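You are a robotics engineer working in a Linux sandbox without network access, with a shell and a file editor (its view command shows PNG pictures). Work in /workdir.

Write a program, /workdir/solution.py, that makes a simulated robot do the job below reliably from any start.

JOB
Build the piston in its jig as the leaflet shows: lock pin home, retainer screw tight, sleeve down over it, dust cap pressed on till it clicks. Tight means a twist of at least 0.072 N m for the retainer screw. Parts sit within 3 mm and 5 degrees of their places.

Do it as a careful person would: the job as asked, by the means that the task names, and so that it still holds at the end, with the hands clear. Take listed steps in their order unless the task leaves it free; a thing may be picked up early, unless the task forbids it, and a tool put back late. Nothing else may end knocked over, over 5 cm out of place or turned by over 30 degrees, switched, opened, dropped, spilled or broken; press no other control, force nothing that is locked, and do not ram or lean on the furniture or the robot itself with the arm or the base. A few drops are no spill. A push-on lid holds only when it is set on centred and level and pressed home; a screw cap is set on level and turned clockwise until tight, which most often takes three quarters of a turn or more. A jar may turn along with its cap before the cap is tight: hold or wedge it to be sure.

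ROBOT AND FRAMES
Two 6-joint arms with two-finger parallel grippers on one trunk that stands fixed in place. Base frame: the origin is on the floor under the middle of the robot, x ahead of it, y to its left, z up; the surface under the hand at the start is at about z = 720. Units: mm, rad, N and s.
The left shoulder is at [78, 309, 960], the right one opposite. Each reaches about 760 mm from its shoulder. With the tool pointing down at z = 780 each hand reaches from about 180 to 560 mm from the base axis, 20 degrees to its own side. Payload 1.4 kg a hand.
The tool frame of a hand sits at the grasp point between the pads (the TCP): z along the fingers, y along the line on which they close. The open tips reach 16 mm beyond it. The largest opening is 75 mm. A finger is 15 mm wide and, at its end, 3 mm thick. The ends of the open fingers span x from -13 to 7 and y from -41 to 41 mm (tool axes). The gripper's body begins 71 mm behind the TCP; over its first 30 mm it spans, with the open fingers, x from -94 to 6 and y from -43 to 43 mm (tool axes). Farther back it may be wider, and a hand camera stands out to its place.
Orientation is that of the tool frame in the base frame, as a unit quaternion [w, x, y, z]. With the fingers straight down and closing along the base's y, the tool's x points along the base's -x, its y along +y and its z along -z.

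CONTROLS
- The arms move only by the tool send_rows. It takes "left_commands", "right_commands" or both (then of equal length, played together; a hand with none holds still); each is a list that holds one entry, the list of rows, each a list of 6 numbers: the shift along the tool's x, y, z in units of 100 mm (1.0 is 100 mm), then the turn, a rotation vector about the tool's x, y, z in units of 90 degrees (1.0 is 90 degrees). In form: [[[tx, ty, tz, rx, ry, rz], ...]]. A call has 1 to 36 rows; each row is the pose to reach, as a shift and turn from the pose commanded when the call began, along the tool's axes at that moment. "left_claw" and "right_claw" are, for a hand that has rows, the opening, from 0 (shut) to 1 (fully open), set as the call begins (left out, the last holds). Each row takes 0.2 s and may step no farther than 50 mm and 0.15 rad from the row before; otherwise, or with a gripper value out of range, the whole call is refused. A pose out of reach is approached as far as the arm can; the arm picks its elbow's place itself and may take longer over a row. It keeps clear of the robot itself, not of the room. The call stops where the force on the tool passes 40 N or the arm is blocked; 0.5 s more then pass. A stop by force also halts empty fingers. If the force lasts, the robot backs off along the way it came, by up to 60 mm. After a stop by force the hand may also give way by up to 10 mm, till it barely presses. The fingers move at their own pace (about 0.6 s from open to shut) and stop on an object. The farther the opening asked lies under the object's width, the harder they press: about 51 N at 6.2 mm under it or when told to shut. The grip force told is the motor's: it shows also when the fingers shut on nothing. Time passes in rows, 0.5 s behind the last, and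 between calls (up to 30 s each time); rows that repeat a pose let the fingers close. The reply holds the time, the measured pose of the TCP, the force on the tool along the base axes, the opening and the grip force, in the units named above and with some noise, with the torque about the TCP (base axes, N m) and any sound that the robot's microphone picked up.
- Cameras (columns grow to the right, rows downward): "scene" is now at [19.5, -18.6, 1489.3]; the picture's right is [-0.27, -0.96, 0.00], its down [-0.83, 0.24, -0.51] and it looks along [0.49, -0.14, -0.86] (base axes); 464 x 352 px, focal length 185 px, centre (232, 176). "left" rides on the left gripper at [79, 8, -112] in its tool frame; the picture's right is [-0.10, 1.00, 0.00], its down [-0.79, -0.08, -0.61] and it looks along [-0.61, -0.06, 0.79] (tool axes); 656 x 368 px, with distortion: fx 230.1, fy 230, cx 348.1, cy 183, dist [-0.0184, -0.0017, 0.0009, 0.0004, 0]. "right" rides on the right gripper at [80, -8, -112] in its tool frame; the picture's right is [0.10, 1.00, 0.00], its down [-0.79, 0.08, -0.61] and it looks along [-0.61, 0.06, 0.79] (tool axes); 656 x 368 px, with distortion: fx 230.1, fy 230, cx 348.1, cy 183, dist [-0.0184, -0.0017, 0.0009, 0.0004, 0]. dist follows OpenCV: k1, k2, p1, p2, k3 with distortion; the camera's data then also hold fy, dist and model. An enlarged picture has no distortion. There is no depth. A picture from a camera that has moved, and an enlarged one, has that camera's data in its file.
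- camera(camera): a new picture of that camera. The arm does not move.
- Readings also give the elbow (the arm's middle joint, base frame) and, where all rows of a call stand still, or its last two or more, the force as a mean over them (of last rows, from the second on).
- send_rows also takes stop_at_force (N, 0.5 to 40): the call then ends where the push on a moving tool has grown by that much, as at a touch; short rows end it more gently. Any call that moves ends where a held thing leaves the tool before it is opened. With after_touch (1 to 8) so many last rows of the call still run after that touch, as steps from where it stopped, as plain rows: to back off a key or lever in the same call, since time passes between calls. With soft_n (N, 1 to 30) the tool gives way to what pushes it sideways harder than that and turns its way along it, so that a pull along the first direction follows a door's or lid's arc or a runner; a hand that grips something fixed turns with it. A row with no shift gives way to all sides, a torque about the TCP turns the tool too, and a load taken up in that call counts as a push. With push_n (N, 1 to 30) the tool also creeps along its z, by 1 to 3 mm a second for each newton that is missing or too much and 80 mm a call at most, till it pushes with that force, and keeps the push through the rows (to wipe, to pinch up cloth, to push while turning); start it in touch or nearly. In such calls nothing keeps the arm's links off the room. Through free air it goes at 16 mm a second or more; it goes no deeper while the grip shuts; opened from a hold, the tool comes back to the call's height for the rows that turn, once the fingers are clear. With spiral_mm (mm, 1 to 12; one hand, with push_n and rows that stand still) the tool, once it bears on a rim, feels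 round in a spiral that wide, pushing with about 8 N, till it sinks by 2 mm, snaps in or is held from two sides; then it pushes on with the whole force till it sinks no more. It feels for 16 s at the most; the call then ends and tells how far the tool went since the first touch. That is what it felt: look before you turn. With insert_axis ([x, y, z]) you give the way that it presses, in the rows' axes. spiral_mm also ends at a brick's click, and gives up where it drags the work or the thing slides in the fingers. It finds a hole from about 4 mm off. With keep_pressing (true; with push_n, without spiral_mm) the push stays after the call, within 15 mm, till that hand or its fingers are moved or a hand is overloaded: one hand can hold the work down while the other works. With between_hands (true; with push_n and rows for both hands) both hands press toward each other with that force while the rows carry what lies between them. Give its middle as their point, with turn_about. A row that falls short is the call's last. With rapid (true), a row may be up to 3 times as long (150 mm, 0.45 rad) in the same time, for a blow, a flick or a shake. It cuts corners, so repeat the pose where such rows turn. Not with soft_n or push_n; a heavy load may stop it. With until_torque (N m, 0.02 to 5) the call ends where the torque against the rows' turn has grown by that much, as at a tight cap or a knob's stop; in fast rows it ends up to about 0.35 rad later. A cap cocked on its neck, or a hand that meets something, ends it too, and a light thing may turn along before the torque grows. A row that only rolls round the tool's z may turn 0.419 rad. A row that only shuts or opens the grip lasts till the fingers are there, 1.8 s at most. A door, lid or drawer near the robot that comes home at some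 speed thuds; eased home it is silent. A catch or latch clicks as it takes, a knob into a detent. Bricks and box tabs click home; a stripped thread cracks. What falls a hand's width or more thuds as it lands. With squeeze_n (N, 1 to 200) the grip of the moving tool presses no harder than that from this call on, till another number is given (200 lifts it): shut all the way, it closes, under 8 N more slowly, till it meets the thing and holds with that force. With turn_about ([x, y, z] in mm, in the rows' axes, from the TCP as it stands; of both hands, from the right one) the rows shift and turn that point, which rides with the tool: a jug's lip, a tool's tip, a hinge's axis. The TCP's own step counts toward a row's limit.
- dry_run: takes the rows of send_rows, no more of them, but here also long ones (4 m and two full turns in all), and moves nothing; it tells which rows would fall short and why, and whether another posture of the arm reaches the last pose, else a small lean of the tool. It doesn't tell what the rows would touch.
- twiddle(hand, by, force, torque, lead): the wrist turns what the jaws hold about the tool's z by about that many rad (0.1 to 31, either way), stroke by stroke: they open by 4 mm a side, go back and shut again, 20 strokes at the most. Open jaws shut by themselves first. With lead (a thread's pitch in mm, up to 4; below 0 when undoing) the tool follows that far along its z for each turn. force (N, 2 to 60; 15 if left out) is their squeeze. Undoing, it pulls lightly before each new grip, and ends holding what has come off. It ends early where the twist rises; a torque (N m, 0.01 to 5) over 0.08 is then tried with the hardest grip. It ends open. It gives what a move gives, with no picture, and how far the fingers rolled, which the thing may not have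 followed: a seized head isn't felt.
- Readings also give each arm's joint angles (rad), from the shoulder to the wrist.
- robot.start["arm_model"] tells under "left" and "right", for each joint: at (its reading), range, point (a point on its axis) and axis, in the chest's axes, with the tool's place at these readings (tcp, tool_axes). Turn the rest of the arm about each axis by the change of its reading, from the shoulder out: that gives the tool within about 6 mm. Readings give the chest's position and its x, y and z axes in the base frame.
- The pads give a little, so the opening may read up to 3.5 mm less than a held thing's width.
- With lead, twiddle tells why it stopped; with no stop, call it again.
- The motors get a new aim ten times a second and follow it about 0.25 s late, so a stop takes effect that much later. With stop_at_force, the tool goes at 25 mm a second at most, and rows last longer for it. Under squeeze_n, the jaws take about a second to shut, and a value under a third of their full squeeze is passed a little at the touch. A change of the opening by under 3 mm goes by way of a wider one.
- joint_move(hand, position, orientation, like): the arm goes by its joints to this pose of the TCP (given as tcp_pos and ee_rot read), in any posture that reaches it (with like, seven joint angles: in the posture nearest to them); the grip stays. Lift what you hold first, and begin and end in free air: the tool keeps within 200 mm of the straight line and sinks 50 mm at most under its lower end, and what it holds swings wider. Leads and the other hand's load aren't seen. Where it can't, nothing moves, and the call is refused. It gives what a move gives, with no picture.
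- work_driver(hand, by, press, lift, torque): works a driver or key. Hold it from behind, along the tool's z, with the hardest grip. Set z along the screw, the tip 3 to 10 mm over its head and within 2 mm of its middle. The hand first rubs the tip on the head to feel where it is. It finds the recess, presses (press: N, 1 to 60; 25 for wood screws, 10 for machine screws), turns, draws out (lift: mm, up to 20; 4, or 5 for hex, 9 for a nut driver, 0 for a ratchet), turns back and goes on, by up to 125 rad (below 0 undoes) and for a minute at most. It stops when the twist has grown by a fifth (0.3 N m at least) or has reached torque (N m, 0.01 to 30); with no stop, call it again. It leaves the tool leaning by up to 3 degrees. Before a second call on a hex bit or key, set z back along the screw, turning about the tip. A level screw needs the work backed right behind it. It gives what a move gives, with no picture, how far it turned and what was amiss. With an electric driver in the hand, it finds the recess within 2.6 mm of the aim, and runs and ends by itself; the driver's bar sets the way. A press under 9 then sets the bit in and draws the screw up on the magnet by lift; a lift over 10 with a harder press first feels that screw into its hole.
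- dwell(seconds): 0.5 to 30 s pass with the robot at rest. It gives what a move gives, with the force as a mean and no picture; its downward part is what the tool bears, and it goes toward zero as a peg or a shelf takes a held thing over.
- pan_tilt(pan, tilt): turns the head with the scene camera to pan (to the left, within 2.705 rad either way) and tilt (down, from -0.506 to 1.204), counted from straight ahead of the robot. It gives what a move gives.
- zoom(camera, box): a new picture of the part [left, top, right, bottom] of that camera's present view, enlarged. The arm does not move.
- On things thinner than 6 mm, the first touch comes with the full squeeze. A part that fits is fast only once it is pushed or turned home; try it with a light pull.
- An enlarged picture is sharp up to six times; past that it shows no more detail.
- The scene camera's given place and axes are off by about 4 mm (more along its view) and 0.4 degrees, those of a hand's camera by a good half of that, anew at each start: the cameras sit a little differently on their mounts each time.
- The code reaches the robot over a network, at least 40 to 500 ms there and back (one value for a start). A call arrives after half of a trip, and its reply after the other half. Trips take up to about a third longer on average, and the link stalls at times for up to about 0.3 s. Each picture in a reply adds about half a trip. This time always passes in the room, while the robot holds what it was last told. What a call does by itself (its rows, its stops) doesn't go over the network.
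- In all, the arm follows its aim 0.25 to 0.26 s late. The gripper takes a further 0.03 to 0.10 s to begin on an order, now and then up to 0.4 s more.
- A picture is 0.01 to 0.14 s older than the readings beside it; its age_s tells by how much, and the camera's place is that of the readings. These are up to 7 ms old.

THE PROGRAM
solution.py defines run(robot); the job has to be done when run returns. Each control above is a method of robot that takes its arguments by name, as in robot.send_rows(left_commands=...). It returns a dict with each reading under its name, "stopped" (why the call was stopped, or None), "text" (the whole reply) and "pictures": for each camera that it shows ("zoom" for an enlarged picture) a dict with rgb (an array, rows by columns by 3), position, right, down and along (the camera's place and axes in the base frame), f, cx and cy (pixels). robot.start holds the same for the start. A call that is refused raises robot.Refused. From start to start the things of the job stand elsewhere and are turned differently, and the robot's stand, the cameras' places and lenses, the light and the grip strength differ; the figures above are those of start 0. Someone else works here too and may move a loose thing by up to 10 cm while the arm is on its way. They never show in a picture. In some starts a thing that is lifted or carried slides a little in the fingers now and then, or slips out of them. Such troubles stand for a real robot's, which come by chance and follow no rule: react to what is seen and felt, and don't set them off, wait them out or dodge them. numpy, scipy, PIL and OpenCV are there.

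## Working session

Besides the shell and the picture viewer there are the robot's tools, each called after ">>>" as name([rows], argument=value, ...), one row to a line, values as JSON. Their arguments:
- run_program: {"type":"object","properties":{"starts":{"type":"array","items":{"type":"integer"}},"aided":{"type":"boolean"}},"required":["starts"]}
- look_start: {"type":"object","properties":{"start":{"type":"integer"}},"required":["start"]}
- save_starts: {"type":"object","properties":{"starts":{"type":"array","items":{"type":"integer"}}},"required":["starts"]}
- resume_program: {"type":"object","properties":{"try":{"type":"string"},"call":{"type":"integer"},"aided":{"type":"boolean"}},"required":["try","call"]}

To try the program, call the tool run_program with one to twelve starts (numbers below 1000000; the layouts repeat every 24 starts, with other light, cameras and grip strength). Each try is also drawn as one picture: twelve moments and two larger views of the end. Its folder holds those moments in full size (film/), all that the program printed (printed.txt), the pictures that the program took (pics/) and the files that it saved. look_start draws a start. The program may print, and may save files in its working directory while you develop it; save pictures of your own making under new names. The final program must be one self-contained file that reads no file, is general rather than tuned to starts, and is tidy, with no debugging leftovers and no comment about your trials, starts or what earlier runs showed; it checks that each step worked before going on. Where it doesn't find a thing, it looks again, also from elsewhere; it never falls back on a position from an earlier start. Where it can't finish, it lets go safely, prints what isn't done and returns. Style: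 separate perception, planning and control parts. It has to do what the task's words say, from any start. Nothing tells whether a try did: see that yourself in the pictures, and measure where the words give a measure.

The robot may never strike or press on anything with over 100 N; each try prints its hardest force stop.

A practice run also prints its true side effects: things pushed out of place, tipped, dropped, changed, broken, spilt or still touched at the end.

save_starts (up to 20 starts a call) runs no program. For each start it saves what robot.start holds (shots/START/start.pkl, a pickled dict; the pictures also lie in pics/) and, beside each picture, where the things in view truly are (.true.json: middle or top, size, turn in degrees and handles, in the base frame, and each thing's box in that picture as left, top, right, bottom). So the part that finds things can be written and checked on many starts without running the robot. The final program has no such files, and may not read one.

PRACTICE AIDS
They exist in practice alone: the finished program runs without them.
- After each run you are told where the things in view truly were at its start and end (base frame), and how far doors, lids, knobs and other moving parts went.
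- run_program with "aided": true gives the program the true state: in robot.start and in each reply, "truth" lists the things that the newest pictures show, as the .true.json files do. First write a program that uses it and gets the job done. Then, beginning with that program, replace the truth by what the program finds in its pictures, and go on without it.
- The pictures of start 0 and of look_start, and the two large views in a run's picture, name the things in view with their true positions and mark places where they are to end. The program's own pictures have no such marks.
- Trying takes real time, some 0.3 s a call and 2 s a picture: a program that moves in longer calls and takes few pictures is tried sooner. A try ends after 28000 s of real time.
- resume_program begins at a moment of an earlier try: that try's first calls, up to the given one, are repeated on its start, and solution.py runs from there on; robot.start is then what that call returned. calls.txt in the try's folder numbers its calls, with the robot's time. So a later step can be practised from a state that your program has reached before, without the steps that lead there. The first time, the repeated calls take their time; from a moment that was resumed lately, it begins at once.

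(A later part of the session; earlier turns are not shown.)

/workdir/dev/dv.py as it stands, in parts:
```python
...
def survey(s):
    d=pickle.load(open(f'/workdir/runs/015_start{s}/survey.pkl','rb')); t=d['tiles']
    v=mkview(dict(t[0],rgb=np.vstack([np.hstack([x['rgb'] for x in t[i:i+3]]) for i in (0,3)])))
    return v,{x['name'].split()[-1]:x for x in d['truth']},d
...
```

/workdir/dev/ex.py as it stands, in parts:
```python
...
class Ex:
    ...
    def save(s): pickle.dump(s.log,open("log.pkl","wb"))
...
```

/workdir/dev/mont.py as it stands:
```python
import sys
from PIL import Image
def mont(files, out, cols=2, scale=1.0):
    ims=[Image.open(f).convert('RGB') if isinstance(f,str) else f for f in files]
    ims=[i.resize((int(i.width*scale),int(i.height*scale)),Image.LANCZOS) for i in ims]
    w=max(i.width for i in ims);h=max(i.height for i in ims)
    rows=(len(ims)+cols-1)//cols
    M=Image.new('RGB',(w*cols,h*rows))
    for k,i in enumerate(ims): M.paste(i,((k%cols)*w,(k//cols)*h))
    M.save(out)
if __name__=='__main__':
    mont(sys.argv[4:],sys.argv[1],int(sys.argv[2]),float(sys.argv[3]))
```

```bash
cd /workdir; cat src/00_head.py src/10_geometry.py src/20_shapes.py src/21_things.py
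```

```text
"""Builds the sleeved piston in its jig, in the order of the leaflet.

The file has five parts: geometry, models, perception, planning and control; the job itself comes last.
Lengths are in mm and angles in rad. The world frame is the base frame, set true on the jig.
"""
import itertools

import cv2
import numpy as np
from scipy.spatial import ConvexHull
from scipy.spatial.transform import Rotation


class Trouble(Exception):
    """A step did not work and may be tried again."""
# ======================================================================================================
# Geometry
# ======================================================================================================

X, Y, Z = np.eye(3)
DEG = np.pi / 180
norm = np.linalg.norm


def unit(v):
    v = np.asarray(v, float)
    return v / np.maximum(norm(v, axis=-1, keepdims=True), 1e-12)


def wrap(angle):
    return (angle + np.pi) % (2 * np.pi) - np.pi


def bearing(v):
    return np.arctan2(v[..., 1], v[..., 0])


def rotation(vector):
    vector = np.asarray(vector, float)
    return Rotation.from_rotvec(vector.reshape(-1, 3)).as_matrix().reshape(vector.shape[:-1] + (3, 3))


def rotation_vector(R):
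    return Rotation.from_matrix(R.reshape(-1, 3, 3)).as_rotvec().reshape(R.shape[:-1])


def frame(R=np.eye(3), p=(0, 0, 0)):
    """A pose, or a stack of poses, as 4 x 4 matrices."""
    R, p = np.asarray(R, float), np.asarray(p, float)
    T = np.zeros(np.broadcast_shapes(R.shape[:-2], p.shape[:-1]) + (4, 4))
    T[..., :3, :3], T[..., :3, 3], T[..., 3, 3] = R, p, 1
    return T


def shift(p):
    return frame(p=p)


def spin(axis, angle):
    return frame(rotation(np.multiply.outer(angle, axis)))


def inv(T):
    R = np.swapaxes(T[..., :3, :3], -1, -2)
    return frame(R, -(R @ T[..., :3, 3:])[..., 0])


def place(T, points):
    """The points, given in the frame T, in the frame that T is given in."""
    points = np.asarray(points, float)
    origin = T[..., :3, 3] if points.ndim == 1 else T[..., None, :3, 3]
    return points @ np.swapaxes(T[..., :3, :3], -1, -2) + origin


def twist(x):
    x = np.asarray(x, float)
    return frame(rotation(x[..., 3:]), x[..., :3])


def untwist(T):
    return np.concatenate([T[..., :3, 3], rotation_vector(T[..., :3, :3])], -1)


def adjoint(T):
    """Carries a small twist from the frame T into the frame that T is given in."""
    R = T[:3, :3]
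    return np.block([[R, np.cross(T[:3, 3], R.T).T], [np.zeros((3, 3)), R]])


def turn_between(a, b):
    axis = np.cross(a, b)
    return rotation(unit(axis) * np.arctan2(norm(axis), np.dot(a, b)))


def angle_between(a, b):
    return np.arccos(np.clip(np.sum(unit(a) * unit(b), -1), -1, 1))


def between(A, B, count):
    """Poses on the straight way from A to B, both included."""
    t = np.linspace(0, 1, count + 1)[:, None]
    turn = rotation_vector(B[:3, :3] @ A[:3, :3].T)
    return frame(rotation(t * turn) @ A[:3, :3], A[:3, 3] + t * (B[:3, 3] - A[:3, 3]))


DOWN = spin(Y, np.pi)


def leaning(heading, tilt):
    """A tool with level jaws: straight down, then leaned by tilt toward heading, away from its camera."""
    return spin(Z, heading) @ spin(Y, -np.asarray(tilt)) @ DOWN


def grid(*axes):
    """All combinations of the values, one array for each axis."""
    return [a.ravel() for a in np.meshgrid(*axes, indexing="ij")]
# ======================================================================================================
# Models
# ======================================================================================================

HERE = np.eye(4)
ALONG_X = spin(Y, np.pi / 2)


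def ring(radius, z, count, arc=(0, 2 * np.pi)):
    a = arc[0] + (arc[1] - arc[0]) * (np.arange(count) + 0.5) / count
    return np.c_[radius * np.cos(a), radius * np.sin(a), np.full(count, z)]


def spaced(a, b, gap):
    count = max(2, round(norm(np.subtract(b, a)) / gap))
    return np.linspace(a, b, 2 * count + 1)[1::2]


class Hull:
    """A convex body that blocks the view."""

    def __init__(self, corners, shrink=0.35):
        self.corners = np.asarray(corners, float)
        planes = np.unique(ConvexHull(self.corners).equations.round(5), axis=0)
        self.normals, self.offsets = planes[:, :3], planes[:, 3] + shrink

    def hides(self, eye, points):
        a, b = self.normals @ eye + self.offsets, points @ self.normals.T + self.offsets
        t = a / np.where(abs(a - b) < 1e-9, 1e-9, a - b)
        enters, leaves = np.where((a > 0) & (b <= 0), t, 0).max(1), np.where((a <= 0) & (b > 0), t, 1).min(1)
        return (enters < leaves) & ~((a > 0) & (b > 0)).any(1)


class Prism:
    """A box whose upright edges are rounded, up to a cylinder; it is what the hands keep clear of."""

    def __init__(self, pose, half, corner=0.0):
        self.pose, self.half, self.corner = pose, np.asarray(half, float), corner

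    def moved(self, T):
        return Prism(T @ self.pose, self.half, self.corner)

    def distance(self, points):
        out = abs((points - self.pose[:3, 3]) @ self.pose[:3, :3]) - self.half + [self.corner, self.corner, 0]
        side = norm(np.maximum(out[..., :2], 0), axis=-1) + np.minimum(out[..., :2].max(-1), 0) - self.corner
        return np.hypot(np.maximum(side, 0), np.maximum(out[..., 2], 0)) + np.minimum(np.maximum(side, out[..., 2]), 0)


class Shape:
    """The edges, coloured surfaces and solid bodies of a thing, in its own frame."""

    def __init__(self, gap=2.0):
        self.gap = gap
        self.edge_rows = np.zeros((0, 7))
        self.spots, self.spot_colours = np.zeros((0, 3)), []
        self.skin = np.zeros((0, 3))
        self.walls, self.hulls, self.prisms = [], [], []

    def edge(self, points, ways, weight):
        if weight:
            self.edge_rows = np.vstack([self.edge_rows, np.c_[points, ways, np.full(len(points), weight)]])

    def line(self, a, b, weight=1.0):
        points = spaced(a, b, self.gap)
        self.edge(points, np.tile(unit(np.subtract(b, a)), (len(points), 1)), weight)

    def circle(self, radius, z, weight=1.0, T=HERE, arc=(0, 2 * np.pi)):
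        points = ring(radius, z, max(10, round(radius * (arc[1] - arc[0]) / self.gap)), arc)
        self.edge(place(T, points), unit(np.cross(Z, points)) @ T[:3, :3].T, weight)

    def paint(self, colour, points):
        if colour:
            self.spots = np.vstack([self.spots, points])
            self.spot_colours += [colour] * len(points)

    def drum(self, radius, bottom, top, colour=None, rims=(1, 1), T=HERE, bore=0.0, opaque=True):
        self.circle(radius, bottom, rims[0], T)
        self.circle(radius, top, rims[1], T)
        self.walls.append((radius, spaced(bottom, top, self.gap), T))
        rims = np.vstack([ring(radius, bottom, 24), ring(radius, top, 24)])
        if opaque:
            self.hulls.append(Hull(place(T, rims)))
        self.prisms.append(Prism(T @ shift((bottom + top) / 2 * Z), [radius, radius, (top - bottom) / 2], radius))
        count = max(6, round(radius / self.gap))
        side = np.vstack([ring(radius, z, count) for z in spaced(bottom, top, 5 * self.gap)])
        ends = [ring(r, z, count) for r in spaced(bore, radius, 5 * self.gap) for z in (bottom, top)]
        self.paint(colour, place(T, np.vstack([side] + ends * opaque)))
        self.skin = np.vstack([self.skin, place(T, np.vstack([rims[::2], side[::2]]))])

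    def block(self, low, high, colour=None, corner=0.0, weights=(1, 1, 1)):
        """weights: of the lower, the upright and the upper edges."""
        low, high = np.array(low, float), np.array(high, float)
        corners = np.array(list(itertools.product(*zip(low, high))))
        for a, b in itertools.combinations(corners, 2):
            if np.count_nonzero(a - b) == 1:
                trim = unit(b - a) * max(corner, 1) * (a[2] == b[2])
                self.line(a + trim, b - trim, weights[1 if a[2] != b[2] else 0 if a[2] == low[2] else 2])
        self.hulls.append(Hull(corners))
        self.prisms.append(Prism(shift((low + high) / 2), (high - low) / 2, corner))
        steps = np.array(list(itertools.product([0, 0.2, 0.5, 0.8, 1], repeat=3)))
        self.paint(colour, low + steps[(steps % 1 == 0).sum(1) == 1] * (high - low))
        self.skin = np.vstack([self.skin, low + steps[(steps % 1 == 0).sum(1) > 1] * (high - low)])

    def edges(self, eye):
        """Rows of point, direction and weight, with the outlines of the round bodies as seen from eye."""
        rows = [self.edge_rows]
        for radius, heights, T in self.walls:
            local = (eye - T[:3, 3]) @ T[:3, :3]
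            away = max(np.hypot(local[0], local[1]), 1e-6)
            for a in bearing(local) + np.array([-1, 1]) * np.arccos(min(1, radius / away)):
                points = place(T, [radius * np.cos(a), radius * np.sin(a), 0]) + heights[:, None] * T[:3, 2]
                rows.append(np.c_[points, np.tile(np.r_[T[:3, 2], away > 1.05 * radius], (len(points), 1))])
        return np.vstack(rows)

    def hides(self, eye, points):
        hidden = np.zeros(len(points), bool)
        for hull in self.hulls:
            hidden |= hull.hides(eye, points)
        return hidden
TABLE = 720.0


def jig_shape():
    """From the foot of the post; the pin's hole faces -x and the slot runs along y."""
    s = Shape(3.0)
    s.block([-62.5, -65.5, 0], [50.6, 65.5, 10.1], "orange", 6, (0.3, 0, 1))
    s.block([-30.84, -34.96, 10.1], [30.84, 34.96, 57.7], "blue")
    for x in (-59.8, -48):
        s.line([x, -33, 10.1], [x, 33, 10.1])
    for y in (-33, 33):
        s.line([-59.8, y, 10.1], [-48, y, 10.1])
    for radius in (9.17, 5.36):
        s.circle(radius, -30.84, 1.5, shift(33.5 * Z) @ ALONG_X)
    s.drum(23.75, 57.7, 80, rims=(0, 0))
    for middle, z in itertools.product((0, np.pi), (57.7, 80)):
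        s.circle(23.75, z, arc=(middle - 1.15, middle + 1.15))
    for x in (-7.74, 7.74):
        s.line([x, -19, 80], [x, 19, 80])
    return s


def rod_shape(disc=23.55, thick=7.1, boss=8.1, top=12.1, drop=46.3, eye=19.4, half=6.1, race=13.3, hub=8.0,
              bore=5.85, wide=9.9, narrow=5.7, bend=8.0, web=4.1, tap=2.7):
    """From the underside of the disc, z toward the boss, x along the eye's bore."""
    s = Shape()
    s.drum(disc, 0, thick, "metal", bore=8)
    s.drum(boss, thick, top, rims=(0.5, 1))
    s.circle(tap, top)
    E = shift(-drop * Z) @ ALONG_X
    s.drum(eye, -half, half, "metal", T=E, bore=6)
    for x in (-half, half):
        for radius, weight in ((race, 1), (hub, 1), (bore, 0.5)):
            s.circle(radius, x, weight, E)
    side = [(wide, 0), (wide, -bend), (narrow, 18.5 - drop)]
    for x, y in itertools.product((-web, web), (-1, 1)):
        for (y0, z0), (y1, z1) in zip(side, side[1:]):
            s.line([x, y * y0, z0], [x, y * y1, z1])
    s.hulls.append(Hull([[x, y * w, z] for x in (-web, web) for y in (-1, 1) for w, z in side]))
    s.prisms.append(Prism(shift(-14 * Z), [web, wide, 14]))
    return s


def pin_shape(shaft=5.05, length=57.0, point=4.1, knob=11.4, back=23.3, chamfer=1.6, face=10.05):
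    """From the knob's shoulder, z toward the point."""
    s = Shape(1.6)
    s.drum(shaft, 0, length - 1.2, "metal", rims=(0.5, 0))
    s.circle(point, length)
    s.drum(knob, chamfer - back, -chamfer, "red", rims=(0.6, 0.6))
    s.circle(face, -back)
    s.circle(face, 0)
    return s


def seal_shape(outer=24.4, inner=23.0, height=7.0, hole=9.2, floor=2.4, foot=24.3):
    s = Shape()
    s.drum(outer, 0, height, "brown", rims=(0, 1), opaque=False)
    s.circle(foot, 0)
    s.circle(inner, height, 0.5)
    s.circle(hole, floor)
    s.hulls.append(Hull(np.vstack([ring(outer, 0, 24), ring(outer, floor, 24)])))
    s.paint("brown", np.vstack([ring(r, floor, 16) for r in (13, 19)]))
    return s


def retainer_shape(radius=22.35, low=0.5, high=7.25, top=7.9, groove=13.0, hole=3.75):
    s = Shape()
    s.drum(radius, low, high, "grey", bore=5)
    s.circle(groove, top, 0.7)
    s.circle(hole, top, 2)
    return s


def screw_shape(shank=2.42, length=11.4, head=4.4, rim=3.0, crown=3.64, top=3.95, recess=2.8):
    """From the underside of the head, z toward the recess."""
    s = Shape(0.7)
    s.drum(shank, -length, 0, "metal", rims=(1, 0))
    s.drum(head, 0, rim, "metal")
    s.circle(crown, top, 0.5)
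    s.circle(recess, top, 0.5)
    return s


def sleeve_shape(body=27.8, flange=29.6, height=52.2, under=48.7, mouth=27.1):
    s = Shape(2.5)
    s.drum(body, 0, under, "dark", rims=(1, 0), bore=25)
    s.drum(flange, under, height, rims=(0.5, 1))
    s.circle(mouth, height)
    return s


def cap_shape(brim=29.9, under=4.8, upper=6.4, knob=10.9, shoulder=17.2, crown=9.35, top=19.0, plug=24.5):
    s = Shape()
    s.drum(plug, 0, under, rims=(0.5, 0))
    s.drum(brim, under, upper, "red", bore=10)
    s.drum(knob, upper, shoulder, "red", rims=(0.5, 0.7))
    s.circle(crown, top, 0.5)
    return s


def board_shape(long=95.0, wide=45.0, thick=12.0):
    s = Shape(5.0)
    s.block([-long, -wide, 0], [long, wide, thick], "white", 6, (0.3, 0, 1))
    return s


def stand_shape(deep=35.0, wide=52.5, height=70.0):
    """The block that holds the driver."""
    s = Shape(4.0)
    s.block([-deep, -wide, 0], [deep, wide, height], "dark", weights=(1, 0.6, 1))
    return s


def fork_shape(half=36.0, thick=5.5, post=17.2, height=75.0):
    s = Shape(4.0)
    s.block([-half, -half, 0], [half, half, thick], "dark", 2, (1, 0, 0.6))
    s.drum(post, thick, height, "dark", rims=(0.3, 0.6))
    return s


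def rest_shape(long=41.0, wide=22.0, thick=3.0):
    s = Shape(4.0)
    s.block([-long, -wide, 0], [long, wide, thick], "dark", 2, (1, 0, 0.6))
    s.prisms.append(Prism(shift(8 * Z), [long - 5, 14, 8]))
    return s


def driver_shape(deep=20.0, wide=20.0, low=103.0, top=208.0, fillet=5.0, nose=12.0, neck=74.0, bit=3.0):
    """From the point of the bit, z up the body; the way bar sticks out along -x."""
    s = Shape(3.0)
    s.block([-deep, -wide, low], [deep, wide, top], "yellow", fillet, (0, 0, 0))
    s.hulls = []
    corners = [shift([x * (deep - fillet), y * (wide - fillet), 0]) for x in (-1, 1) for y in (-1, 1)]
    s.hulls.append(Hull(np.vstack([place(T, ring(fillet, z, 16)) for T in corners for z in (low + 1, top - 1)]), 0.15))
    s.walls += [(fillet, spaced(low + 6, top - 6, s.gap), T) for T in corners]
    for z, side in itertools.product((low + 1, top - 1), (-1, 1)):
        s.line([side * (deep - 1), 6 - wide, z], [side * (deep - 1), wide - 6, z], 1.5)
        s.line([6 - deep, side * (wide - 1), z], [deep - 6, side * (wide - 1), z], 1.5)
    s.drum(nose, neck + 8, low, rims=(0, 0))
    s.drum(bit, 6, neck, rims=(0, 0))
    s.prisms.append(Prism(shift([-5, 0, 90]), [22, 5, 5]))
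    return s


def finger_shape(opening=75.0, front=6.6, back=-5.8, tip=16.0, thick=2.6, knee=-10.7, knee_thick=7.5, base_thick=19.9,
                 slant=-33.0, splay=1.0):
    """Both fingers in the tool's frame; front is the straight side, which faces the hand's camera."""
    s = Shape(1.5)
    for side in (-1, 1):
        def at(x, out, z):
            return [x, side * (opening / 2 + out), z]

        s.line(at(front, 0.3, tip), at(front, thick - 0.3, tip), 3)
        s.line(at(front - 1.5, 0, tip), at(back + 1, 0, tip), 2)
        s.line(at(back - 2, 0, tip - 2), at(-45, splay, slant))
        s.line(at(front, thick + 0.2, tip - 1), at(front, knee_thick, knee))
        s.line(at(front, knee_thick, knee), at(front, base_thick, -40))
        s.hulls.append(Hull([at(x, out, z) for x, z, wide in ((front, tip, thick), (back, tip, thick), (-40, knee, 3),
                                                              (front, knee, knee_thick)) for out in (0, wide)]))
        s.hulls.append(Hull([at(x, out, z) for x, z, wide in ((front, knee, knee_thick), (-40, knee, 3), (-94, -71, 9),
                                                              (front, -40, base_thick), (front, -71, 27))
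                             for out in (splay, wide)]))
    s.skin = s.edge_rows[:, :3]
    return s
```

```bash
cd /workdir; cat src/22_kinematics.py src/23_parts.py src/30_vision.py
```

```text
class Kinematics:
    """One arm as its motors know it. Angles count from the posture with the upper arm up and the tool down."""

    JOINTS = [0, 1, 3, 4, 5, 6]
    REST = np.array([0, 0, 1, 1, 1, 0]) * np.pi / 2
    AXES = np.array([Z, Y, Y, Y, X, Z])

    def __init__(self, model, chest):
        at, span, points, axes = (np.array(model[k])[self.JOINTS] for k in ("at", "range", "point", "axis"))
        T = chest
        for i in range(6):
            axis, point = unit(axes[i]), points[i].copy()
            axes[i], points[i] = T[:3, :3] @ axis, place(T, point)
            T = T @ shift(point) @ spin(axis, self.REST[i] - at[i]) @ shift(-point)
        self.sign = np.sign(np.sum(axes * self.AXES, 1))
        self.low, self.high = np.sort(self.sign[:, None] * (span - self.REST[:, None]), 1).T
        wrist = np.array([points[5, 0], 0, points[4, 2]])
        self.base = points[0] * [1, 1, 0]
        self.links = np.diff([self.base, *points[1:4], wrist], axis=0) * [1, 0, 1]
        self.reach = (place(T, model["tcp"]) - wrist) * [-1, 0, -1]

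    def from_readings(self, joints):
        return self.sign * (np.array(joints)[self.JOINTS] - self.REST)

    def to_readings(self, q):
        return np.insert(self.sign * q + self.REST, 2, 0).tolist()

    def chain(self, q):
        """The tool's pose, and each joint's axis and a point on it; q may be a stack of postures."""
        q = np.asarray(q, float)
        R, p = np.eye(3), self.base + np.zeros(q.shape[:-1] + (3,))
        axes, points = [], []
        for i in range(6):
            R = R @ rotation(q[..., i, None] * self.AXES[i])
            axes.append(R @ self.AXES[i])
            points.append(p)
            if i < 4:
                p = p + R @ self.links[i]
        R = R @ DOWN[:3, :3]
        return frame(R, p + R @ self.reach), np.stack(axes, -2), np.stack(points, -2)

    def pose(self, q):
        return self.chain(q)[0]

    def jacobian(self, q, point=(0, 0, 0)):
        """Shift of a point of the tool and turn of the tool (rows) for a turn of each joint (columns)."""
        T, axes, points = self.chain(q)
        return np.vstack([np.cross(axes, place(T, point) - points).T, axes.T])

    def solve(self, T):
        """The posture for a pose or for a stack of poses; NaN where the arm is too short."""
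        R = T[..., :3, :3]
        wrist = T[..., :3, 3] - R @ self.reach - self.base
        swing = bearing(wrist)
        R = rotation(-swing[..., None] * Z) @ R @ DOWN[:3, :3]
        pitch = np.arctan2(R[..., 0, 2], R[..., 2, 2])
        yaw, roll = -np.arcsin(np.clip(R[..., 1, 2], -1, 1)), np.arctan2(R[..., 1, 0], R[..., 1, 1])
        shoulder, upper, fore, neck = self.links[:, 2] + 1j * self.links[:, 0]
        span = wrist[..., 2] + 1j * norm(wrist[..., :2], axis=-1) - shoulder - neck * np.exp(1j * pitch)
        cosine = (abs(span) ** 2 - abs(upper) ** 2 - abs(fore) ** 2) / (2 * abs(upper * fore))
        elbow = np.arccos(np.where(abs(cosine) < 1, cosine, np.nan)) - np.angle(fore / upper)
        with np.errstate(invalid="ignore"):
            lift = np.angle(span / (upper + fore * np.exp(1j * elbow)))
        return np.stack([swing, lift, elbow, wrap(pitch - lift - elbow), yaw, roll], -1)

    def slack(self, q):
        """How far a posture keeps from the joints' ends, from a stretched elbow and from a locked wrist."""
        low = np.maximum(self.low, [-2.2, -9, -1.2, -9, -1.35, -9])
        high = np.minimum(self.high, [2.2, 9, 9, 9, 1.35, 9])
        return np.nan_to_num(np.minimum(q - low, high - q).min(-1), nan=-1)

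    def nearest(self, q, T, weights=(12, 12, 12, 1200, 1200, 1200), trust=1500):
        """Joint angles refined by a reading of the tool's pose, which is finer than their own."""
        A, weights = self.pose(q), np.array(weights)
        miss = np.r_[T[:3, 3] - A[:3, 3], rotation_vector(T[:3, :3] @ A[:3, :3].T)] * weights
        J = self.jacobian(q) * weights[:, None]
        return q + np.linalg.solve(J.T @ J + np.eye(6) * trust ** 2, J.T @ miss)
class Kind:
    """What is known beforehand of a thing: its shape, its telling colour and the ways it can lie on the table."""

    def __init__(self, shape, colour, rests=(HERE,), turns=1, least=0.3):
        self.shape, self.colour, self.rests, self.least = shape, colour, rests, least
        self.turns = turns
        low, high = shape.skin.min(0), shape.skin.max(0)
        self.middle = (low + high) / 2
        self.radius = norm(shape.skin - self.middle, axis=1).max()

    def lying(self, rest, spot, headings):
        """Poses of the thing in that rest, with its middle over the spot."""
        middle = place(rest, self.middle) * [1, 1, 0]
        return shift([spot[0], spot[1], TABLE]) @ spin(Z, np.asarray(headings, float)) @ shift(-middle) @ rest

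    def headings(self, rest):
        """The headings that have to be tried to find it in that rest; turns is its symmetry, 0 for a round thing."""
        if abs(rest[2, 2]) < 0.99:
            return np.arange(24) * np.pi / 12
        return np.arange(-180, 180, 8 * self.turns) * DEG / self.turns if self.turns else np.zeros(1)


def on_side(height, rise, roll=0.0):
    return shift(height * Z) @ spin(Y, (90 - rise) * DEG) @ spin(Z, roll * DEG)


KINDS = {
    "jig": Kind(jig_shape(), "orange", least=0.4),
    "driver": Kind(driver_shape(), "yellow", [shift(18 * Z)], turns=4, least=0.2),
    "stand": Kind(stand_shape(), "dark", turns=2),
    "board": Kind(board_shape(), "white", turns=2),
    "fork": Kind(fork_shape(), "dark", turns=4),
    "rest": Kind(rest_shape(), "dark", turns=2),
    "cap": Kind(cap_shape(), "red", turns=0),
    "sleeve": Kind(sleeve_shape(), "dark", turns=0),
    "seal": Kind(seal_shape(), "brown", [shift(22 * Z), HERE], turns=0),
    "retainer": Kind(retainer_shape(), "grey", [shift(21 * Z), HERE], turns=0),
    "pin": Kind(pin_shape(), "red", [on_side(11.2, -6)], turns=0, least=0.2),
    "rod": Kind(rod_shape(), "metal", [on_side(23.5, 4.5, 90), on_side(22.8, 15), on_side(23.2, 9, 45),
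                                       on_side(23.2, 9, -45)], turns=2, least=0.2),
    "screw": Kind(screw_shape(), "metal", [shift(11.7 * Z), on_side(4.35, 10)], turns=0, least=0.15),
}
FINGERS = finger_shape()


class Bench:
    """Where the things are believed to be."""

    def __init__(self):
        self.poses = {}
        self.shapes = {name: kind.shape for name, kind in KINDS.items()}

    def add(self, name, shape, T):
        self.shapes[name], self.poses[name] = shape, T

    def middle(self, name):
        return place(self.poses[name], KINDS[name].middle)

    def things(self, but=()):
        return [(self.shapes[name], T) for name, T in self.poses.items() if name not in but]

    def prisms(self, but=()):
        return [prism.moved(T) for shape, T in self.things(but) for prism in shape.prisms]
# ======================================================================================================
# Perception
# ======================================================================================================

# colour: typical RGB, spread of the hue, spread of the brightness (both on a log scale)
COLOURS = {
    "mat": ((51, 83, 63), 0.09, 0.8),
    "orange": ((135, 72, 40), 0.2, 0.6),
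    "blue": ((52, 60, 78), 0.12, 0.7),
    "red": ((145, 25, 30), 0.3, 0.7),
    "brown": ((72, 48, 30), 0.15, 0.6),
    "yellow": ((165, 125, 12), 0.3, 0.7),
    "white": ((165, 163, 160), 0.1, 0.3),
    "grey": ((120, 121, 121), 0.1, 0.45),
    "dark": ((44, 46, 46), 0.1, 0.5),
}
WAYS = 12
CHANNEL = {name: WAYS + i for i, name in enumerate([*COLOURS, "metal"])}


def log_colour(rgb):
    level = np.log(np.asarray(rgb, np.float32) + 25)
    brightness = level.mean(-1, keepdims=True)
    return brightness, level - brightness


def likeness(rgb, colour):
    """How much each pixel looks like that colour, from 0 to 1."""
    if colour == "metal":
        return 1 - likeness(rgb, "mat") - np.minimum(likeness(rgb, "red"), 1 - likeness(rgb, "mat"))
    typical, hue_spread, spread = COLOURS[colour]
    (brightness, hue), (level, shade) = log_colour(rgb), log_colour(typical)
    return np.exp(-0.5 * (((hue - shade) ** 2).sum(-1) / hue_spread ** 2 + ((brightness - level)[..., 0] / spread) ** 2))


class View:
    """An undistorted picture and the pose of its camera (x right, y down, z ahead)."""

    def __init__(self, rgb, focal, centre, pose):
        self.rgb, self.focal, self.centre, self.pose = rgb, focal, np.array(centre) - 0.5, pose
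        self.size = np.array(rgb.shape[1::-1])
        brightness, hue = log_colour(cv2.GaussianBlur(rgb.astype(np.float32), (0, 0), 0.9))
        self.image = np.ascontiguousarray(brightness + 2 * hue)
        self.screens = []
        self.maps = {}

    @property
    def eye(self):
        return self.pose[:3, 3]

    def pixels(self, local):
        return self.centre + self.focal * local[..., :2] / np.maximum(local[..., 2:], 1)

    def project(self, points):
        return self.pixels((points - self.eye) @ self.pose[:3, :3])

    def inside(self, uv, border=2):
        return ((uv > border) & (uv < self.size - 1 - border)).all(-1)

    def depth(self, points):
        return (points - self.eye) @ self.pose[:3, 2]

    def ray(self, uv):
        flat = (np.asarray(uv, float) - self.centre) / self.focal
        return unit(flat @ self.pose[:3, :2].T + self.pose[:3, 2])

    def at_height(self, uv, z):
        ray = self.ray(uv)
        return self.eye + ray * (z - self.eye[2]) / np.minimum(ray[..., 2:], -0.02)

    def around(self, point, radius):
        """The part of the picture that shows a ball; None if it is out of sight."""
        uv, half = self.project(point), radius * self.focal / max(self.depth(point), radius)
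        low, high = np.maximum(uv - half, 0).astype(int), np.minimum(uv + half, self.size).astype(int)
        if self.depth(point) < 30 or (high - low).min() < 16:
            return None
        part = View(self.rgb[low[1]:high[1], low[0]:high[0]], self.focal, self.centre + 0.5 - low, self.pose)
        part.screens = [(shape, T) for shape, T in self.screens if part.silhouette([(shape, T)], 4).any()]
        return part

    def screened(self, points, but=None):
        hidden = np.zeros(len(points), bool)
        for shape, T in self.screens:
            if shape is not but:
                back = inv(T)
                hidden |= shape.hides(place(back, self.eye), place(back, points))
        return hidden

    def silhouette(self, things, scale=1):
        mask = np.zeros(np.round(self.size[::-1] / scale).astype(int), np.uint8)
        for shape, T in things:
            for hull in shape.hulls:
                corners = place(T, hull.corners)
                if self.depth(corners).min() > 5:
                    outline = np.clip(self.project(corners) / scale, -9999, 9999).round().astype(np.int32)
                    cv2.fillConvexPoly(mask, cv2.convexHull(outline), 1)
        return mask

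    def outline(self, shape, T):
        """The edge points of a shape that face the camera: point, pixel, normal, weight, and whether in sight."""
        M = inv(self.pose) @ T
        eye = inv(M)[:3, 3]
        rows = shape.edges(eye)
        local = place(M, rows[:, :3])
        uv = self.pixels(local)
        run = self.pixels(local + 0.1 * rows[:, 3:6] @ M[:3, :3].T) - uv
        keep = (rows[:, 6] > 0) & (local[:, 2] > 20) & (norm(run, axis=1) * local[:, 2] / self.focal > 0.02)
        keep &= ~shape.hides(eye, rows[:, :3])
        points, uv = rows[keep, :3], uv[keep]
        in_sight = self.inside(uv) & ~self.screened(place(T, points), shape)
        return points, uv, unit(run[keep, ::-1]) * [-1, 1], rows[keep, 6], in_sight

    def spots(self, shape, T):
        """The pixels and colours of the coloured surfaces that are in sight."""
        points = place(T, shape.spots)
        uv = self.project(points)
        keep = ~shape.hides(place(inv(T), self.eye), shape.spots) & self.inside(uv) & ~self.screened(points, shape)
        return uv[keep], np.array(shape.spot_colours, str)[keep]

    def seek(self, uv, normals, reach):
        """For each pixel: how far along its normal the likeliest edge lies, and how strong it is."""
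        steps = np.arange(-np.ceil(reach) - 2, np.ceil(reach) + 2.1, 0.5)
        profile = 0
        for aside in (-1.5, 0, 1.5):
            at = (uv + aside * normals[:, ::-1] * [1, -1])[:, None] + steps[:, None] * normals[:, None]
            profile += cv2.remap(self.image, at.astype(np.float32), None, cv2.INTER_LINEAR, None, cv2.BORDER_REPLICATE)
        slope = norm(profile[:, 2:] - profile[:, :-2], axis=2) / 3
        before, middle, after, steps = slope[:, :-2], slope[:, 1:-1], slope[:, 2:], steps[2:-2]
        merit = np.sqrt(np.minimum(middle, 0.25)) * np.exp(-(steps / reach) ** 2) * (middle >= after) * (middle > before)
        best = np.arange(len(uv)), merit.argmax(1)
        a, b, c = before[best], middle[best], after[best]
        between_steps = np.clip(0.5 * (a - c) / np.minimum(a - 2 * b + c, -1e-9), -0.5, 0.5)
        return steps[best[1]] + 0.5 * between_steps, b * (merit[best] > 0)

    def evidence(self, scale):
        """Coarse maps, one for edges of each direction and one for each colour."""
        if scale not in self.maps:
            size = tuple(np.round(self.size / scale).astype(int))
            image, rgb = (cv2.resize(a, size, interpolation=cv2.INTER_AREA) for a in (self.image, self.rgb))
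            gx, gy = cv2.Sobel(image, -1, 1, 0) / 8, cv2.Sobel(image, -1, 0, 1) / 8
            xx, yy, xy = (gx * gx).sum(2), (gy * gy).sum(2), (gx * gy).sum(2)
            maps = []
            for a in np.arange(WAYS) * np.pi / WAYS:
                across = np.maximum(np.cos(a) ** 2 * xx + np.sin(a) ** 2 * yy + np.sin(2 * a) * xy, 0)
                clean = np.maximum(np.sqrt(across) - np.sqrt(np.maximum(xx + yy - across, 0)), 0)
                maps.append(cv2.dilate(np.float32(clean / (clean + 0.04)), np.ones((2, 2), np.uint8)))
            self.maps[scale] = np.array(maps + [likeness(rgb, colour) for colour in CHANNEL], np.float32)
        return self.maps[scale]


def slide(view, shape, poses, reach, level=False, spare=()):
    """Slides each pose across the picture by up to reach mm to where it matches best; the best come first.

    With level, a pose keeps its height. The silhouettes of the things in spare count for little.
    """
    middle = shape.skin.mean(0)
    density = view.focal / max(np.median(view.depth(place(poses, middle))), 30)
    scale = int(np.clip(round(density * shape.gap * 0.8), 1, 8))
    span = int(np.ceil(min(reach * density / scale, 60)))
    maps = view.evidence(scale)
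    if spare:
        maps = maps * (1 - 0.8 * cv2.dilate(view.silhouette(spare, scale), np.ones((3, 3)))).astype(np.float32)
    pad = 2 * span + 1
    maps = np.pad(maps, ((0, 0), (pad, pad), (pad, pad)), constant_values=0.15)
    windows = np.lib.stride_tricks.sliding_window_view(maps, (pad, pad), (1, 2))
    found = []
    for T in poses:
        _, uv, normals, weights, in_sight = view.outline(shape, T)
        spots, colours = view.spots(shape, T)
        if in_sight.sum() < 10:
            continue
        unseen = weights[~in_sight].sum() / weights.sum()
        some = np.flatnonzero(in_sight)[::1 + in_sight.sum() // 160]
        channels = np.r_[np.round(bearing(normals[some]) * WAYS / np.pi) % WAYS, [CHANNEL[c] for c in colours]]
        shares = np.r_[weights[some] / weights[some].sum(), np.full(len(spots), 0.35 / max(len(spots), 1))]
        cells = np.round((np.vstack([uv[some], spots]) + 0.5) / scale).astype(int) + span + 1
        scores = np.tensordot(shares.astype(np.float32), windows[channels.astype(int), cells[:, 1], cells[:, 0]], 1)
        centre = place(T, middle)
        pixel = view.project(centre) + (np.array(np.unravel_index(scores.argmax(), scores.shape)[::-1]) - span) * scale
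        goal = view.at_height(pixel, centre[2]) if level else view.eye + view.ray(pixel) * norm(centre - view.eye)
        found.append((scores.max() * (1 - 0.4 * unseen), shift(goal - centre) @ T))
    return [T for _, T in sorted(found, key=lambda item: -item[0])]


def belief(T, shifts, turns, middle=(0, 0, 0)):
    """What is known of a pose, as the information on its twist: spreads along and about the world's axes."""
    to_world = adjoint(frame(T[:3, :3]) @ shift(-np.asarray(middle)))
    return to_world.T @ np.diag(np.r_[shifts * np.ones(3), turns * np.ones(3)] ** -2.0) @ to_world


class Fit:
    """A shape drawn onto the edges of one or more views: its pose, how well it matches, and how sure that is."""

    def __init__(self, views, shape, T, prior, reaches=(8, 6, 4, 3, 2.5, 2), anchor=None):
        anchor = T if anchor is None else anchor
        self.information = np.zeros((6, 6))
        for reach in reaches:
            matches = [m for m in (self.match(view, shape, T, reach) for view in views) if m]
            for _ in range(2):
                terms = [self.normal_equations(T, reach, *m) for m in matches]
                self.information = sum((t[0] for t in terms), np.zeros((6, 6)))
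                pull = sum(t[1] for t in terms) - prior @ untwist(inv(anchor) @ T)
                T = T @ twist(np.linalg.solve(self.information + prior, pull))
        self.pose = T
        self.edges, self.colour, self.seen = np.mean([self.judge(view, shape, T) for view in views], 0)
        self.score = self.edges * (0.4 + 0.6 * self.colour) * (0.6 + 0.4 * self.seen)

    @staticmethod
    def match(view, shape, T, reach):
        points, uv, normals, weights, ok = view.outline(shape, T)
        if ok.sum() >= 5:
            offsets, strength = view.seek(uv[ok], normals[ok], reach)
            weights = weights[ok] * strength / (strength + 0.04)
            return view, points[ok], uv[ok] + offsets[:, None] * normals[ok], normals[ok], weights

    @staticmethod
    def normal_equations(T, reach, view, points, pixels, normals, weights):
        M = inv(view.pose) @ T
        local = place(M, points)
        miss = ((pixels - view.pixels(local)) * normals).sum(1)
        lever = np.c_[normals, -(normals * local[:, :2]).sum(1) / local[:, 2]] * view.focal / local[:, 2:] @ M[:3, :3]
        J = np.c_[lever, np.cross(points, lever)]
        weights = 0.25 * weights / (1 + (miss / (0.35 * reach)) ** 2) ** 2
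        return J.T @ (J * weights[:, None]), J.T @ (weights * miss)

    @staticmethod
    def judge(view, shape, T):
        """The share of edges that are there, of colours that are right, and of the outline that is in sight."""
        _, uv, normals, weights, ok = view.outline(shape, T)
        if ok.sum() < 10:
            return 0, 0, 0
        offsets, strength = view.seek(uv[ok], normals[ok], 2.5)
        slack = np.clip(0.2 * view.focal / view.depth(T[:3, 3]), 0.7, 1.5)
        edges = np.average(strength / (strength + 0.02) * np.exp(-0.5 * (offsets / slack) ** 2), weights=weights[ok])
        spots, colours = view.spots(shape, T)
        rgb = view.rgb[tuple(spots.round().astype(int).T[::-1])]
        right = [np.minimum(1, 2 * likeness(rgb[colours == c], c)).sum() for c in set(colours)]
        return edges, (sum(right) + 0.5) / (len(spots) + 1), weights[ok].sum() / weights.sum()
```

```bash
cd /workdir; cat src/31_find.py dev/dv.py dev/e_base.py build.py
```

```text
AREA = np.array([[170, -600], [800, 480]])


def coloured_spots(view, kind, spare):
    """Spots on the table where the thing's colour shows outside the things in spare, the richest first."""
    mask = np.uint8(likeness(cv2.GaussianBlur(view.rgb, (0, 0), 0.7), kind.colour) > (0.75 if kind.colour == "metal" else 0.5))
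    mask &= 1 - cv2.dilate(view.silhouette(spare), np.ones((5, 5)))
    mask = cv2.morphologyEx(mask, cv2.MORPH_OPEN, np.ones((2, 2)))
    height = TABLE + place(kind.rests[0], kind.middle)[2]
    points = view.at_height(np.argwhere(mask)[:, ::-1], height)
    points = points[((points[:, :2] > AREA[0]) & (points[:, :2] < AREA[1])).all(1)]
    areas = (view.depth(points) / view.focal) ** 2
    spots = []
    while len(points) and len(spots) < 12:
        cells = np.unique(points[:, :2] // kind.radius, axis=0, return_inverse=True)[1]
        spot = points[cells == np.bincount(cells, areas).argmax()].mean(0)
        for _ in range(3):
            near = norm(points - spot, axis=1) < 1.1 * kind.radius
            spot = points[near].mean(0)
        if areas[near].sum() > 0.08 * kind.radius ** 2:
            spots.append(spot)
        points, areas = points[~near], areas[~near]
    return spots


def settle_on(view, kind, poses, reach, spare=(), height=1.5):
    """The best fit of a thing that lies near one of the poses, or None."""
    middle = place(poses[0], kind.middle)
    view = view.around(middle, kind.radius + reach + 10)
    best = None
    if view is not None:
        for T in slide(view, kind.shape, poses, reach, True, spare)[:4]:
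            lean = 0.012 if abs(T[2, 2]) > 0.99 else 0.12
            fit = Fit([view], kind.shape, T, belief(T, np.array([8, 8, height]), np.array([lean, lean, 0.15]), kind.middle))
            if best is None or fit.score > best.score:
                best = fit
    return best


def find(view, kind, spare):
    """The places in a view where a thing may lie, as fits, the likeliest first."""
    fits = []
    for spot in coloured_spots(view, kind, spare):
        for rest in kind.rests:
            poses = kind.lying(rest, spot, kind.headings(rest))
            fits.append(settle_on(view, kind, poses, max(8, 0.7 * kind.radius), spare))
    distinct = []
    for fit in sorted(filter(None, fits), key=lambda f: -f.score):
        middle = place(fit.pose, kind.middle)
        if fit.score > kind.least and all(norm(middle - place(f.pose, kind.middle)) > 15 for f in distinct):
            distinct.append(fit)
    return distinct


def find_leaflet(view):
    """The leaflet as a block that leans on its lower edge, and its pose; None if it is not in the picture."""
    brightness, hue = log_colour(view.rgb)
    paper = np.uint8((brightness[..., 0] > np.log(115)) & (norm(hue, axis=2) < 0.2))
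    paper = cv2.morphologyEx(paper, cv2.MORPH_CLOSE, np.ones((5, 5)))
    for outline in sorted(cv2.findContours(paper, cv2.RETR_EXTERNAL, cv2.CHAIN_APPROX_NONE)[0], key=cv2.contourArea)[:-5:-1]:
        corners = view.at_height(cv2.approxPolyDP(cv2.convexHull(outline), 4, True)[:, 0], TABLE)
        for a, b in sorted(zip(corners, np.roll(corners, 1, 0)), key=lambda side: side[0][0] + side[1][0]):
            if abs(a[1] - b[1]) > max(220, 2 * abs(a[0] - b[0])):
                if min(a[0], b[0]) < 550:
                    break
                half = norm(a - b) / 2 + 10
                shape = Shape(30)
                shape.block([-6, -half, -5], [40, half, 300])
                heading = bearing(np.cross((a - b) * np.sign(a[1] - b[1]), Z))
                return shape, shift((a + b) / 2) @ spin(Z, heading) @ spin(Y, 0.1)
    return None
"""dev helpers on top of lib.py"""
from lib import *
import pickle,glob,inspect,time
from PIL import Image
from mont import mont
np.set_printoptions(precision=2,suppress=True,linewidth=190)
def campose(p): return frame(Rotation.from_matrix(np.array([p["right"],p["down"],p["along"]]).T).as_matrix(),p["position"])
def mkview(p): return View(p['rgb'],p['f'],(p['cx'],p['cy']),campose(p))
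def load(f): return mkview(pickle.load(open(f,'rb')))
JIG={0:(530,-150),7:(530,-150),8:(530,-150),9:(530,-150),1:(580,-200),2:(480,-150),5:(480,-150),3:(530,50),4:(530,-100),11:(530,-100),6:(480,-100),10:(480,0)}
def jigpose(s): return shift([JIG[s][0]-10,JIG[s][1],720])
def survey(s):
    d=pickle.load(open(f'/workdir/runs/015_start{s}/survey.pkl','rb')); t=d['tiles']
    v=mkview(dict(t[0],rgb=np.vstack([np.hstack([x['rgb'] for x in t[i:i+3]]) for i in (0,3)])))
    return v,{x['name'].split()[-1]:x for x in d['truth']},d
def draw(v,things,scale=2,crop=True,pad=15):
    im=cv2.resize(v.rgb,None,fx=scale,fy=scale,interpolation=cv2.INTER_CUBIC); U=[]
    for k,(shape,T) in enumerate(things):
        _,uv,n,W,ok=v.outline(shape,T); uv=uv[ok]; U.append(uv)
        for p in (uv+.5)*scale-.5: cv2.circle(im,(int(round(p[0])),int(round(p[1]))),1 if scale>2.5 else 0,[(255,255,0),(0,255,255),(255,0,255)][k%3],-1)
    U=np.vstack(U) if U else []
    if crop and len(U):
        lo=np.maximum((U.min(0)-pad)*scale,0).astype(int); hi=((U.max(0)+pad)*scale).astype(int); im=im[lo[1]:hi[1],lo[0]:hi[0]]
    return Image.fromarray(im)
def sheet(ims,out='/tmp/a.png',cols=5,size=300):
    mont([i.resize((max(1,int(i.width*size/max(i.size))),max(1,int(i.height*size/max(i.size)))),Image.LANCZOS) for i in ims],out,cols)
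def bundle(make,free,views,Ts,priors,reaches=(6,4,3,2.5,2,2),psig=2.,par=None):
    """shape parameters shared, one pose per view (priors: information matrices)"""
    par=dict({k:p.default for k,p in inspect.signature(make).parameters.items()},**(par or {})); p0=dict(par); free=free or list(par); Ts=list(Ts); T0=list(Ts); F=len(free)
    for reach in reaches:
        sh=make(**par); H=np.eye(F)/psig**2; b=np.array([p0[f]-par[f] for f in free])/psig**2; others=[]; keep=[]
        for f in free:
            for e in (.01,-.01):
                o=make(**{**par,f:par[f]+e})
                if len(o.edges(np.ones(3)*99))==len(sh.edges(np.ones(3)*99)): break
            others.append((o,e))
        for k,(v,T) in enumerate(zip(views,Ts)):
            T=Ts[k]=Fit([v],sh,T,priors[k],(reach,),T0[k]).pose; m=Fit.match(v,sh,T,reach)
            if not m: continue
            _,P,px,n,w=m; M=inv(v.pose)@T; eye=inv(M)[:3,3]; E=sh.edges(eye)[:,:3]
            i=np.array([np.abs(E-p).sum(1).argmin() for p in P]); L=place(M,P); r=((px-v.pixels(L))*n).sum(1)
            a=np.c_[n,-(n*L[:,:2]).sum(1)/L[:,2]]*v.focal/L[:,2:]@M[:3,:3]
            J=np.c_[np.array([((o.edges(eye)[i,:3]-P)/e*a).sum(1) for o,e in others]).T,a,np.cross(P,a)]
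            w=.25*w/(1+(r/(.35*reach))**2)**2; A=J.T@(J*w[:,None]); g=J.T@(w*r); A[F:,F:]+=priors[k]; g[F:]-=priors[k]@untwist(inv(T0[k])@T)
            S=np.linalg.solve(A[F:,F:],A[F:,:F]); H+=A[:F,:F]-A[:F,F:]@S; b+=g[:F]-S.T@g[F:]; keep.append((k,S))
        x=np.linalg.solve(H,b)
        for j,f in enumerate(free): par[f]+=x[j]
        for k,S in keep: Ts[k]=Ts[k]@twist(-S@x)
    sd=np.sqrt(np.diag(np.linalg.inv(H))); sh=make(**par)
    print(make.__name__,', '.join(f"{f}={par[f]:.2f}" for f in free),'\n  sd',sd,'edges',np.array([Fit.judge(v,sh,T)[0] for v,T in zip(views,Ts)]))
    return par,Ts
def register(v,T0,reach=40):
    sh=jig_shape(); c=T0[:3,3]
    P=slide(v,sh,shift(c)@spin(v.pose[:3,2],np.array([-4,0,4])*DEG),reach)
    if not P: return None
    f=max((Fit([v],sh,T,belief(T,15,.1),(12,10,8,6,4,3,2,2)) for T in P[:2]),key=lambda f:f.score)
    return f
np.set_printoptions(precision=2,suppress=True,linewidth=170)
def tcp(r,h): return frame(Rotation.from_quat(np.roll(r[h+'_ee_rot'],-1)).as_matrix(),r[h+'_tcp_pos'])
class A:
    def __init__(s,robot,h):
        s.r=robot;s.h=h;st=robot.start; s.K=Kinematics(st['arm_model'][h],frame(np.array(st['chest axes']).T,st['chest position']))
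    def read(s,r): s.last=r; s.q=s.K.nearest(s.K.from_readings(r[s.h+'_joint angles']),tcp(r,s.h))
    def jm(s,q):
        T=s.K.pose(q); s.read(s.r.joint_move(hand=s.h,position=T[:3,3].tolist(),orientation=np.roll(Rotation.from_matrix(T[:3,:3]).as_quat(),1).tolist())); s.aim=q.copy()
    def play(s,qs,**k):
        out=[s.aim]
        for q in qs:
            d=untwist(inv(s.K.pose(out[-1]))@s.K.pose(q)); n=int(max(norm(d[:3])/45,norm(d[3:])/.135))+1
            out+=list(np.linspace(out[-1],q,n+1)[1:])
        rows=untwist(inv(s.K.pose(s.aim))@s.K.pose(np.array(out[1:])))/np.repeat([100,np.pi/2],3)
        s.read(s.r.send_rows(**{s.h+'_commands':[rows.tolist()]},**k)); s.aim=out[-1]
"""python3 build.py [devscript]  -> solution.py (src/*.py joined; a dev script is appended if given)"""
import glob,sys
text="\n\n\n".join(open(f).read().strip("\n") for f in sorted(glob.glob('/workdir/src/*.py')))+"\n"
open('/workdir/dev/lib.py','w').write(text)
if len(sys.argv)>1 and sys.argv[1]=='lib': sys.exit()
for f in sys.argv[1:]: text+="\n\n"+open(f).read()
open('/workdir/solution.py','w').write(text)
print(len(text.splitlines()),'lines')
```

```bash
cd /workdir; python3 build.py lib; cat dev/e_survey.py; cd dev; cat > t4.py <<'E'
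from dv import *
v,t,d=survey(0)
Image.fromarray(v.rgb).save('/tmp/a.png'); print(v.rgb.shape,v.focal,v.pose)
for k,x in t.items(): print(k,x)
E
python3 t4.py; ls ../runs/015_start0; cat ../runs/015_start0/printed.txt | head -50
```

```text
np.set_printoptions(precision=2,suppress=True,linewidth=170)
def tcp(r,h): return frame(Rotation.from_quat(np.roll(r[h+'_ee_rot'],-1)).as_matrix(),r[h+'_tcp_pos'])
class A:
    def __init__(s,robot,h):
        s.r=robot;s.h=h;st=robot.start; s.K=Kinematics(st['arm_model'][h],frame(np.array(st['chest axes']).T,st['chest position']))
    def read(s,r): s.last=r; s.q=s.K.nearest(s.K.from_readings(r[s.h+'_joint angles']),tcp(r,s.h))
    def jm(s,q):
        T=s.K.pose(q); s.read(s.r.joint_move(hand=s.h,position=T[:3,3].tolist(),orientation=np.roll(Rotation.from_matrix(T[:3,:3]).as_quat(),1).tolist())); s.aim=q.copy()
    def play(s,qs,**k):
        out=[s.aim]
        for q in qs:
            d=untwist(inv(s.K.pose(out[-1]))@s.K.pose(q)); n=int(max(norm(d[:3])/45,norm(d[3:])/.135))+1
            out+=list(np.linspace(out[-1],q,n+1)[1:])
        rows=untwist(inv(s.K.pose(s.aim))@s.K.pose(np.array(out[1:])))/np.repeat([100,np.pi/2],3)
        s.read(s.r.send_rows(**{s.h+'_commands':[rows.tolist()]},**k)); s.aim=out[-1]
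import pickle
def run(robot):
    for h,y in (('left',430),('right',-430)):
        a=A(robot,h); a.jm(a.K.solve(shift([260,y,980])@DOWN))
    robot.pan_tilt(pan=0,tilt=1.0)
    r=robot.camera(camera='scene'); p=r['pictures']['scene']
    out={'truth':r['truth'],'scene':p,'tiles':[],'start':robot.start}
    P=np.array([[x,y,720] for x in (190,760) for y in (-540,430)])-p['position']
    uv=np.c_[P@p['right'],P@p['down']]/(P@p['along'])[:,None]*p['f']+[p['cx'],p['cy']]
    print(uv.round())
    for v in (110,176):
        for u in (118,205,292):
            out['tiles'].append(robot.zoom(camera='scene',box=[u,v,u+87,v+66])['pictures']['zoom'])
    for h in ('left','right'): out[h]=robot.zoom(camera=h,box=[348-110,183-70,348+110,183+54])['pictures']['zoom']
    pickle.dump(out,open('survey.pkl','wb'))
(704, 1392, 3) 988.1 [[   0.     -0.84    0.54   24.3 ]
 [  -1.     -0.      0.      0.1 ]
 [  -0.     -0.54   -0.84 1491.6 ]
 [   0.      0.      0.      1.  ]]
rod {'name': 'piston rod', 'centre': [392.0, -110.0, 741.0], 'size': [47.0, 47.0, 78.0], 'yaw': 134.0, 'tilt': 86, 'foot_top_z': [715.0, 768.0]}
pin {'name': 'lock pin', 'centre': [450.0, 129.0, 729.0], 'size': [22.0, 80.0, 22.0], 'yaw': -172.0, 'tilt': 6, 'foot_top_z': [714.0, 744.0]}
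seal {'name': 'cup seal', 'centre': [421.0, -346.0, 745.0], 'size': [49.0, 49.0, 7.0], 'yaw': -57.0, 'tilt': 0, 'foot_top_z': [742.0, 749.0]}
retainer {'name': 'cup retainer', 'centre': [465.0, -413.0, 745.0], 'size': [44.0, 44.0, 8.0], 'yaw': -57.0, 'tilt': 0, 'foot_top_z': [741.0, 749.0]}
sleeve {'name': 'flanged sleeve', 'centre': [620.0, 140.0, 746.0], 'size': [59.0, 59.0, 52.0], 'yaw': -94.0, 'tilt': 0, 'foot_top_z': [720.0, 772.0]}
screw {'name': 'retainer screw', 'centre': [528.0, -54.0, 728.0], 'size': [9.0, 9.0, 16.0], 'yaw': 20.0, 'tilt': 0, 'foot_top_z': [720.0, 735.0]}
cap {'name': 'dust cap', 'centre': [557.0, 221.0, 730.0], 'size': [59.0, 58.0, 19.0], 'yaw': 96.0, 'tilt': 0, 'foot_top_z': [720.0, 739.0]}
board {'name': 'white seal board', 'centre': [435.0, -367.0, 733.0], 'size': [190.0, 90.0, 26.0], 'yaw': -57.0, 'tilt': 0, 'foot_top_z': [720.0, 746.0]}
screwdriver {'name': 'electric cross screwdriver', 'centre': [599.0, -400.0, 879.0], 'size': [42.0, 42.0, 134.0], 'yaw': -90.0, 'tilt': 0, 'foot_top_z': [812.0, 946.0]}
o {'name': 'way bar (green end pushed in: it drives in; red: o', 'centre': [594.0, -400.0, 828.0], 'moves': 'slides', 'axis': [-1.0, 0.0, -0.01], 'now': 5.0, 'shut_open': [-5.0, 5.0]}
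shaft {'name': 'electric cross screwdriver shaft', 'centre': [600.0, -400.0, 775.0], 'moves': 'turns', 'axis': [-0.01, 0.0, 1.0], 'pivot': [600.0, -400.0, 726.0], 'now': -0.0, 'shut_open': [0.0, 360.0]}
calls.txt
film
film.png
pics
printed.txt
solution.py
survey.pkl
[[368. 246.]
 [124. 245.]
 [328. 140.]
 [156. 140.]]
```

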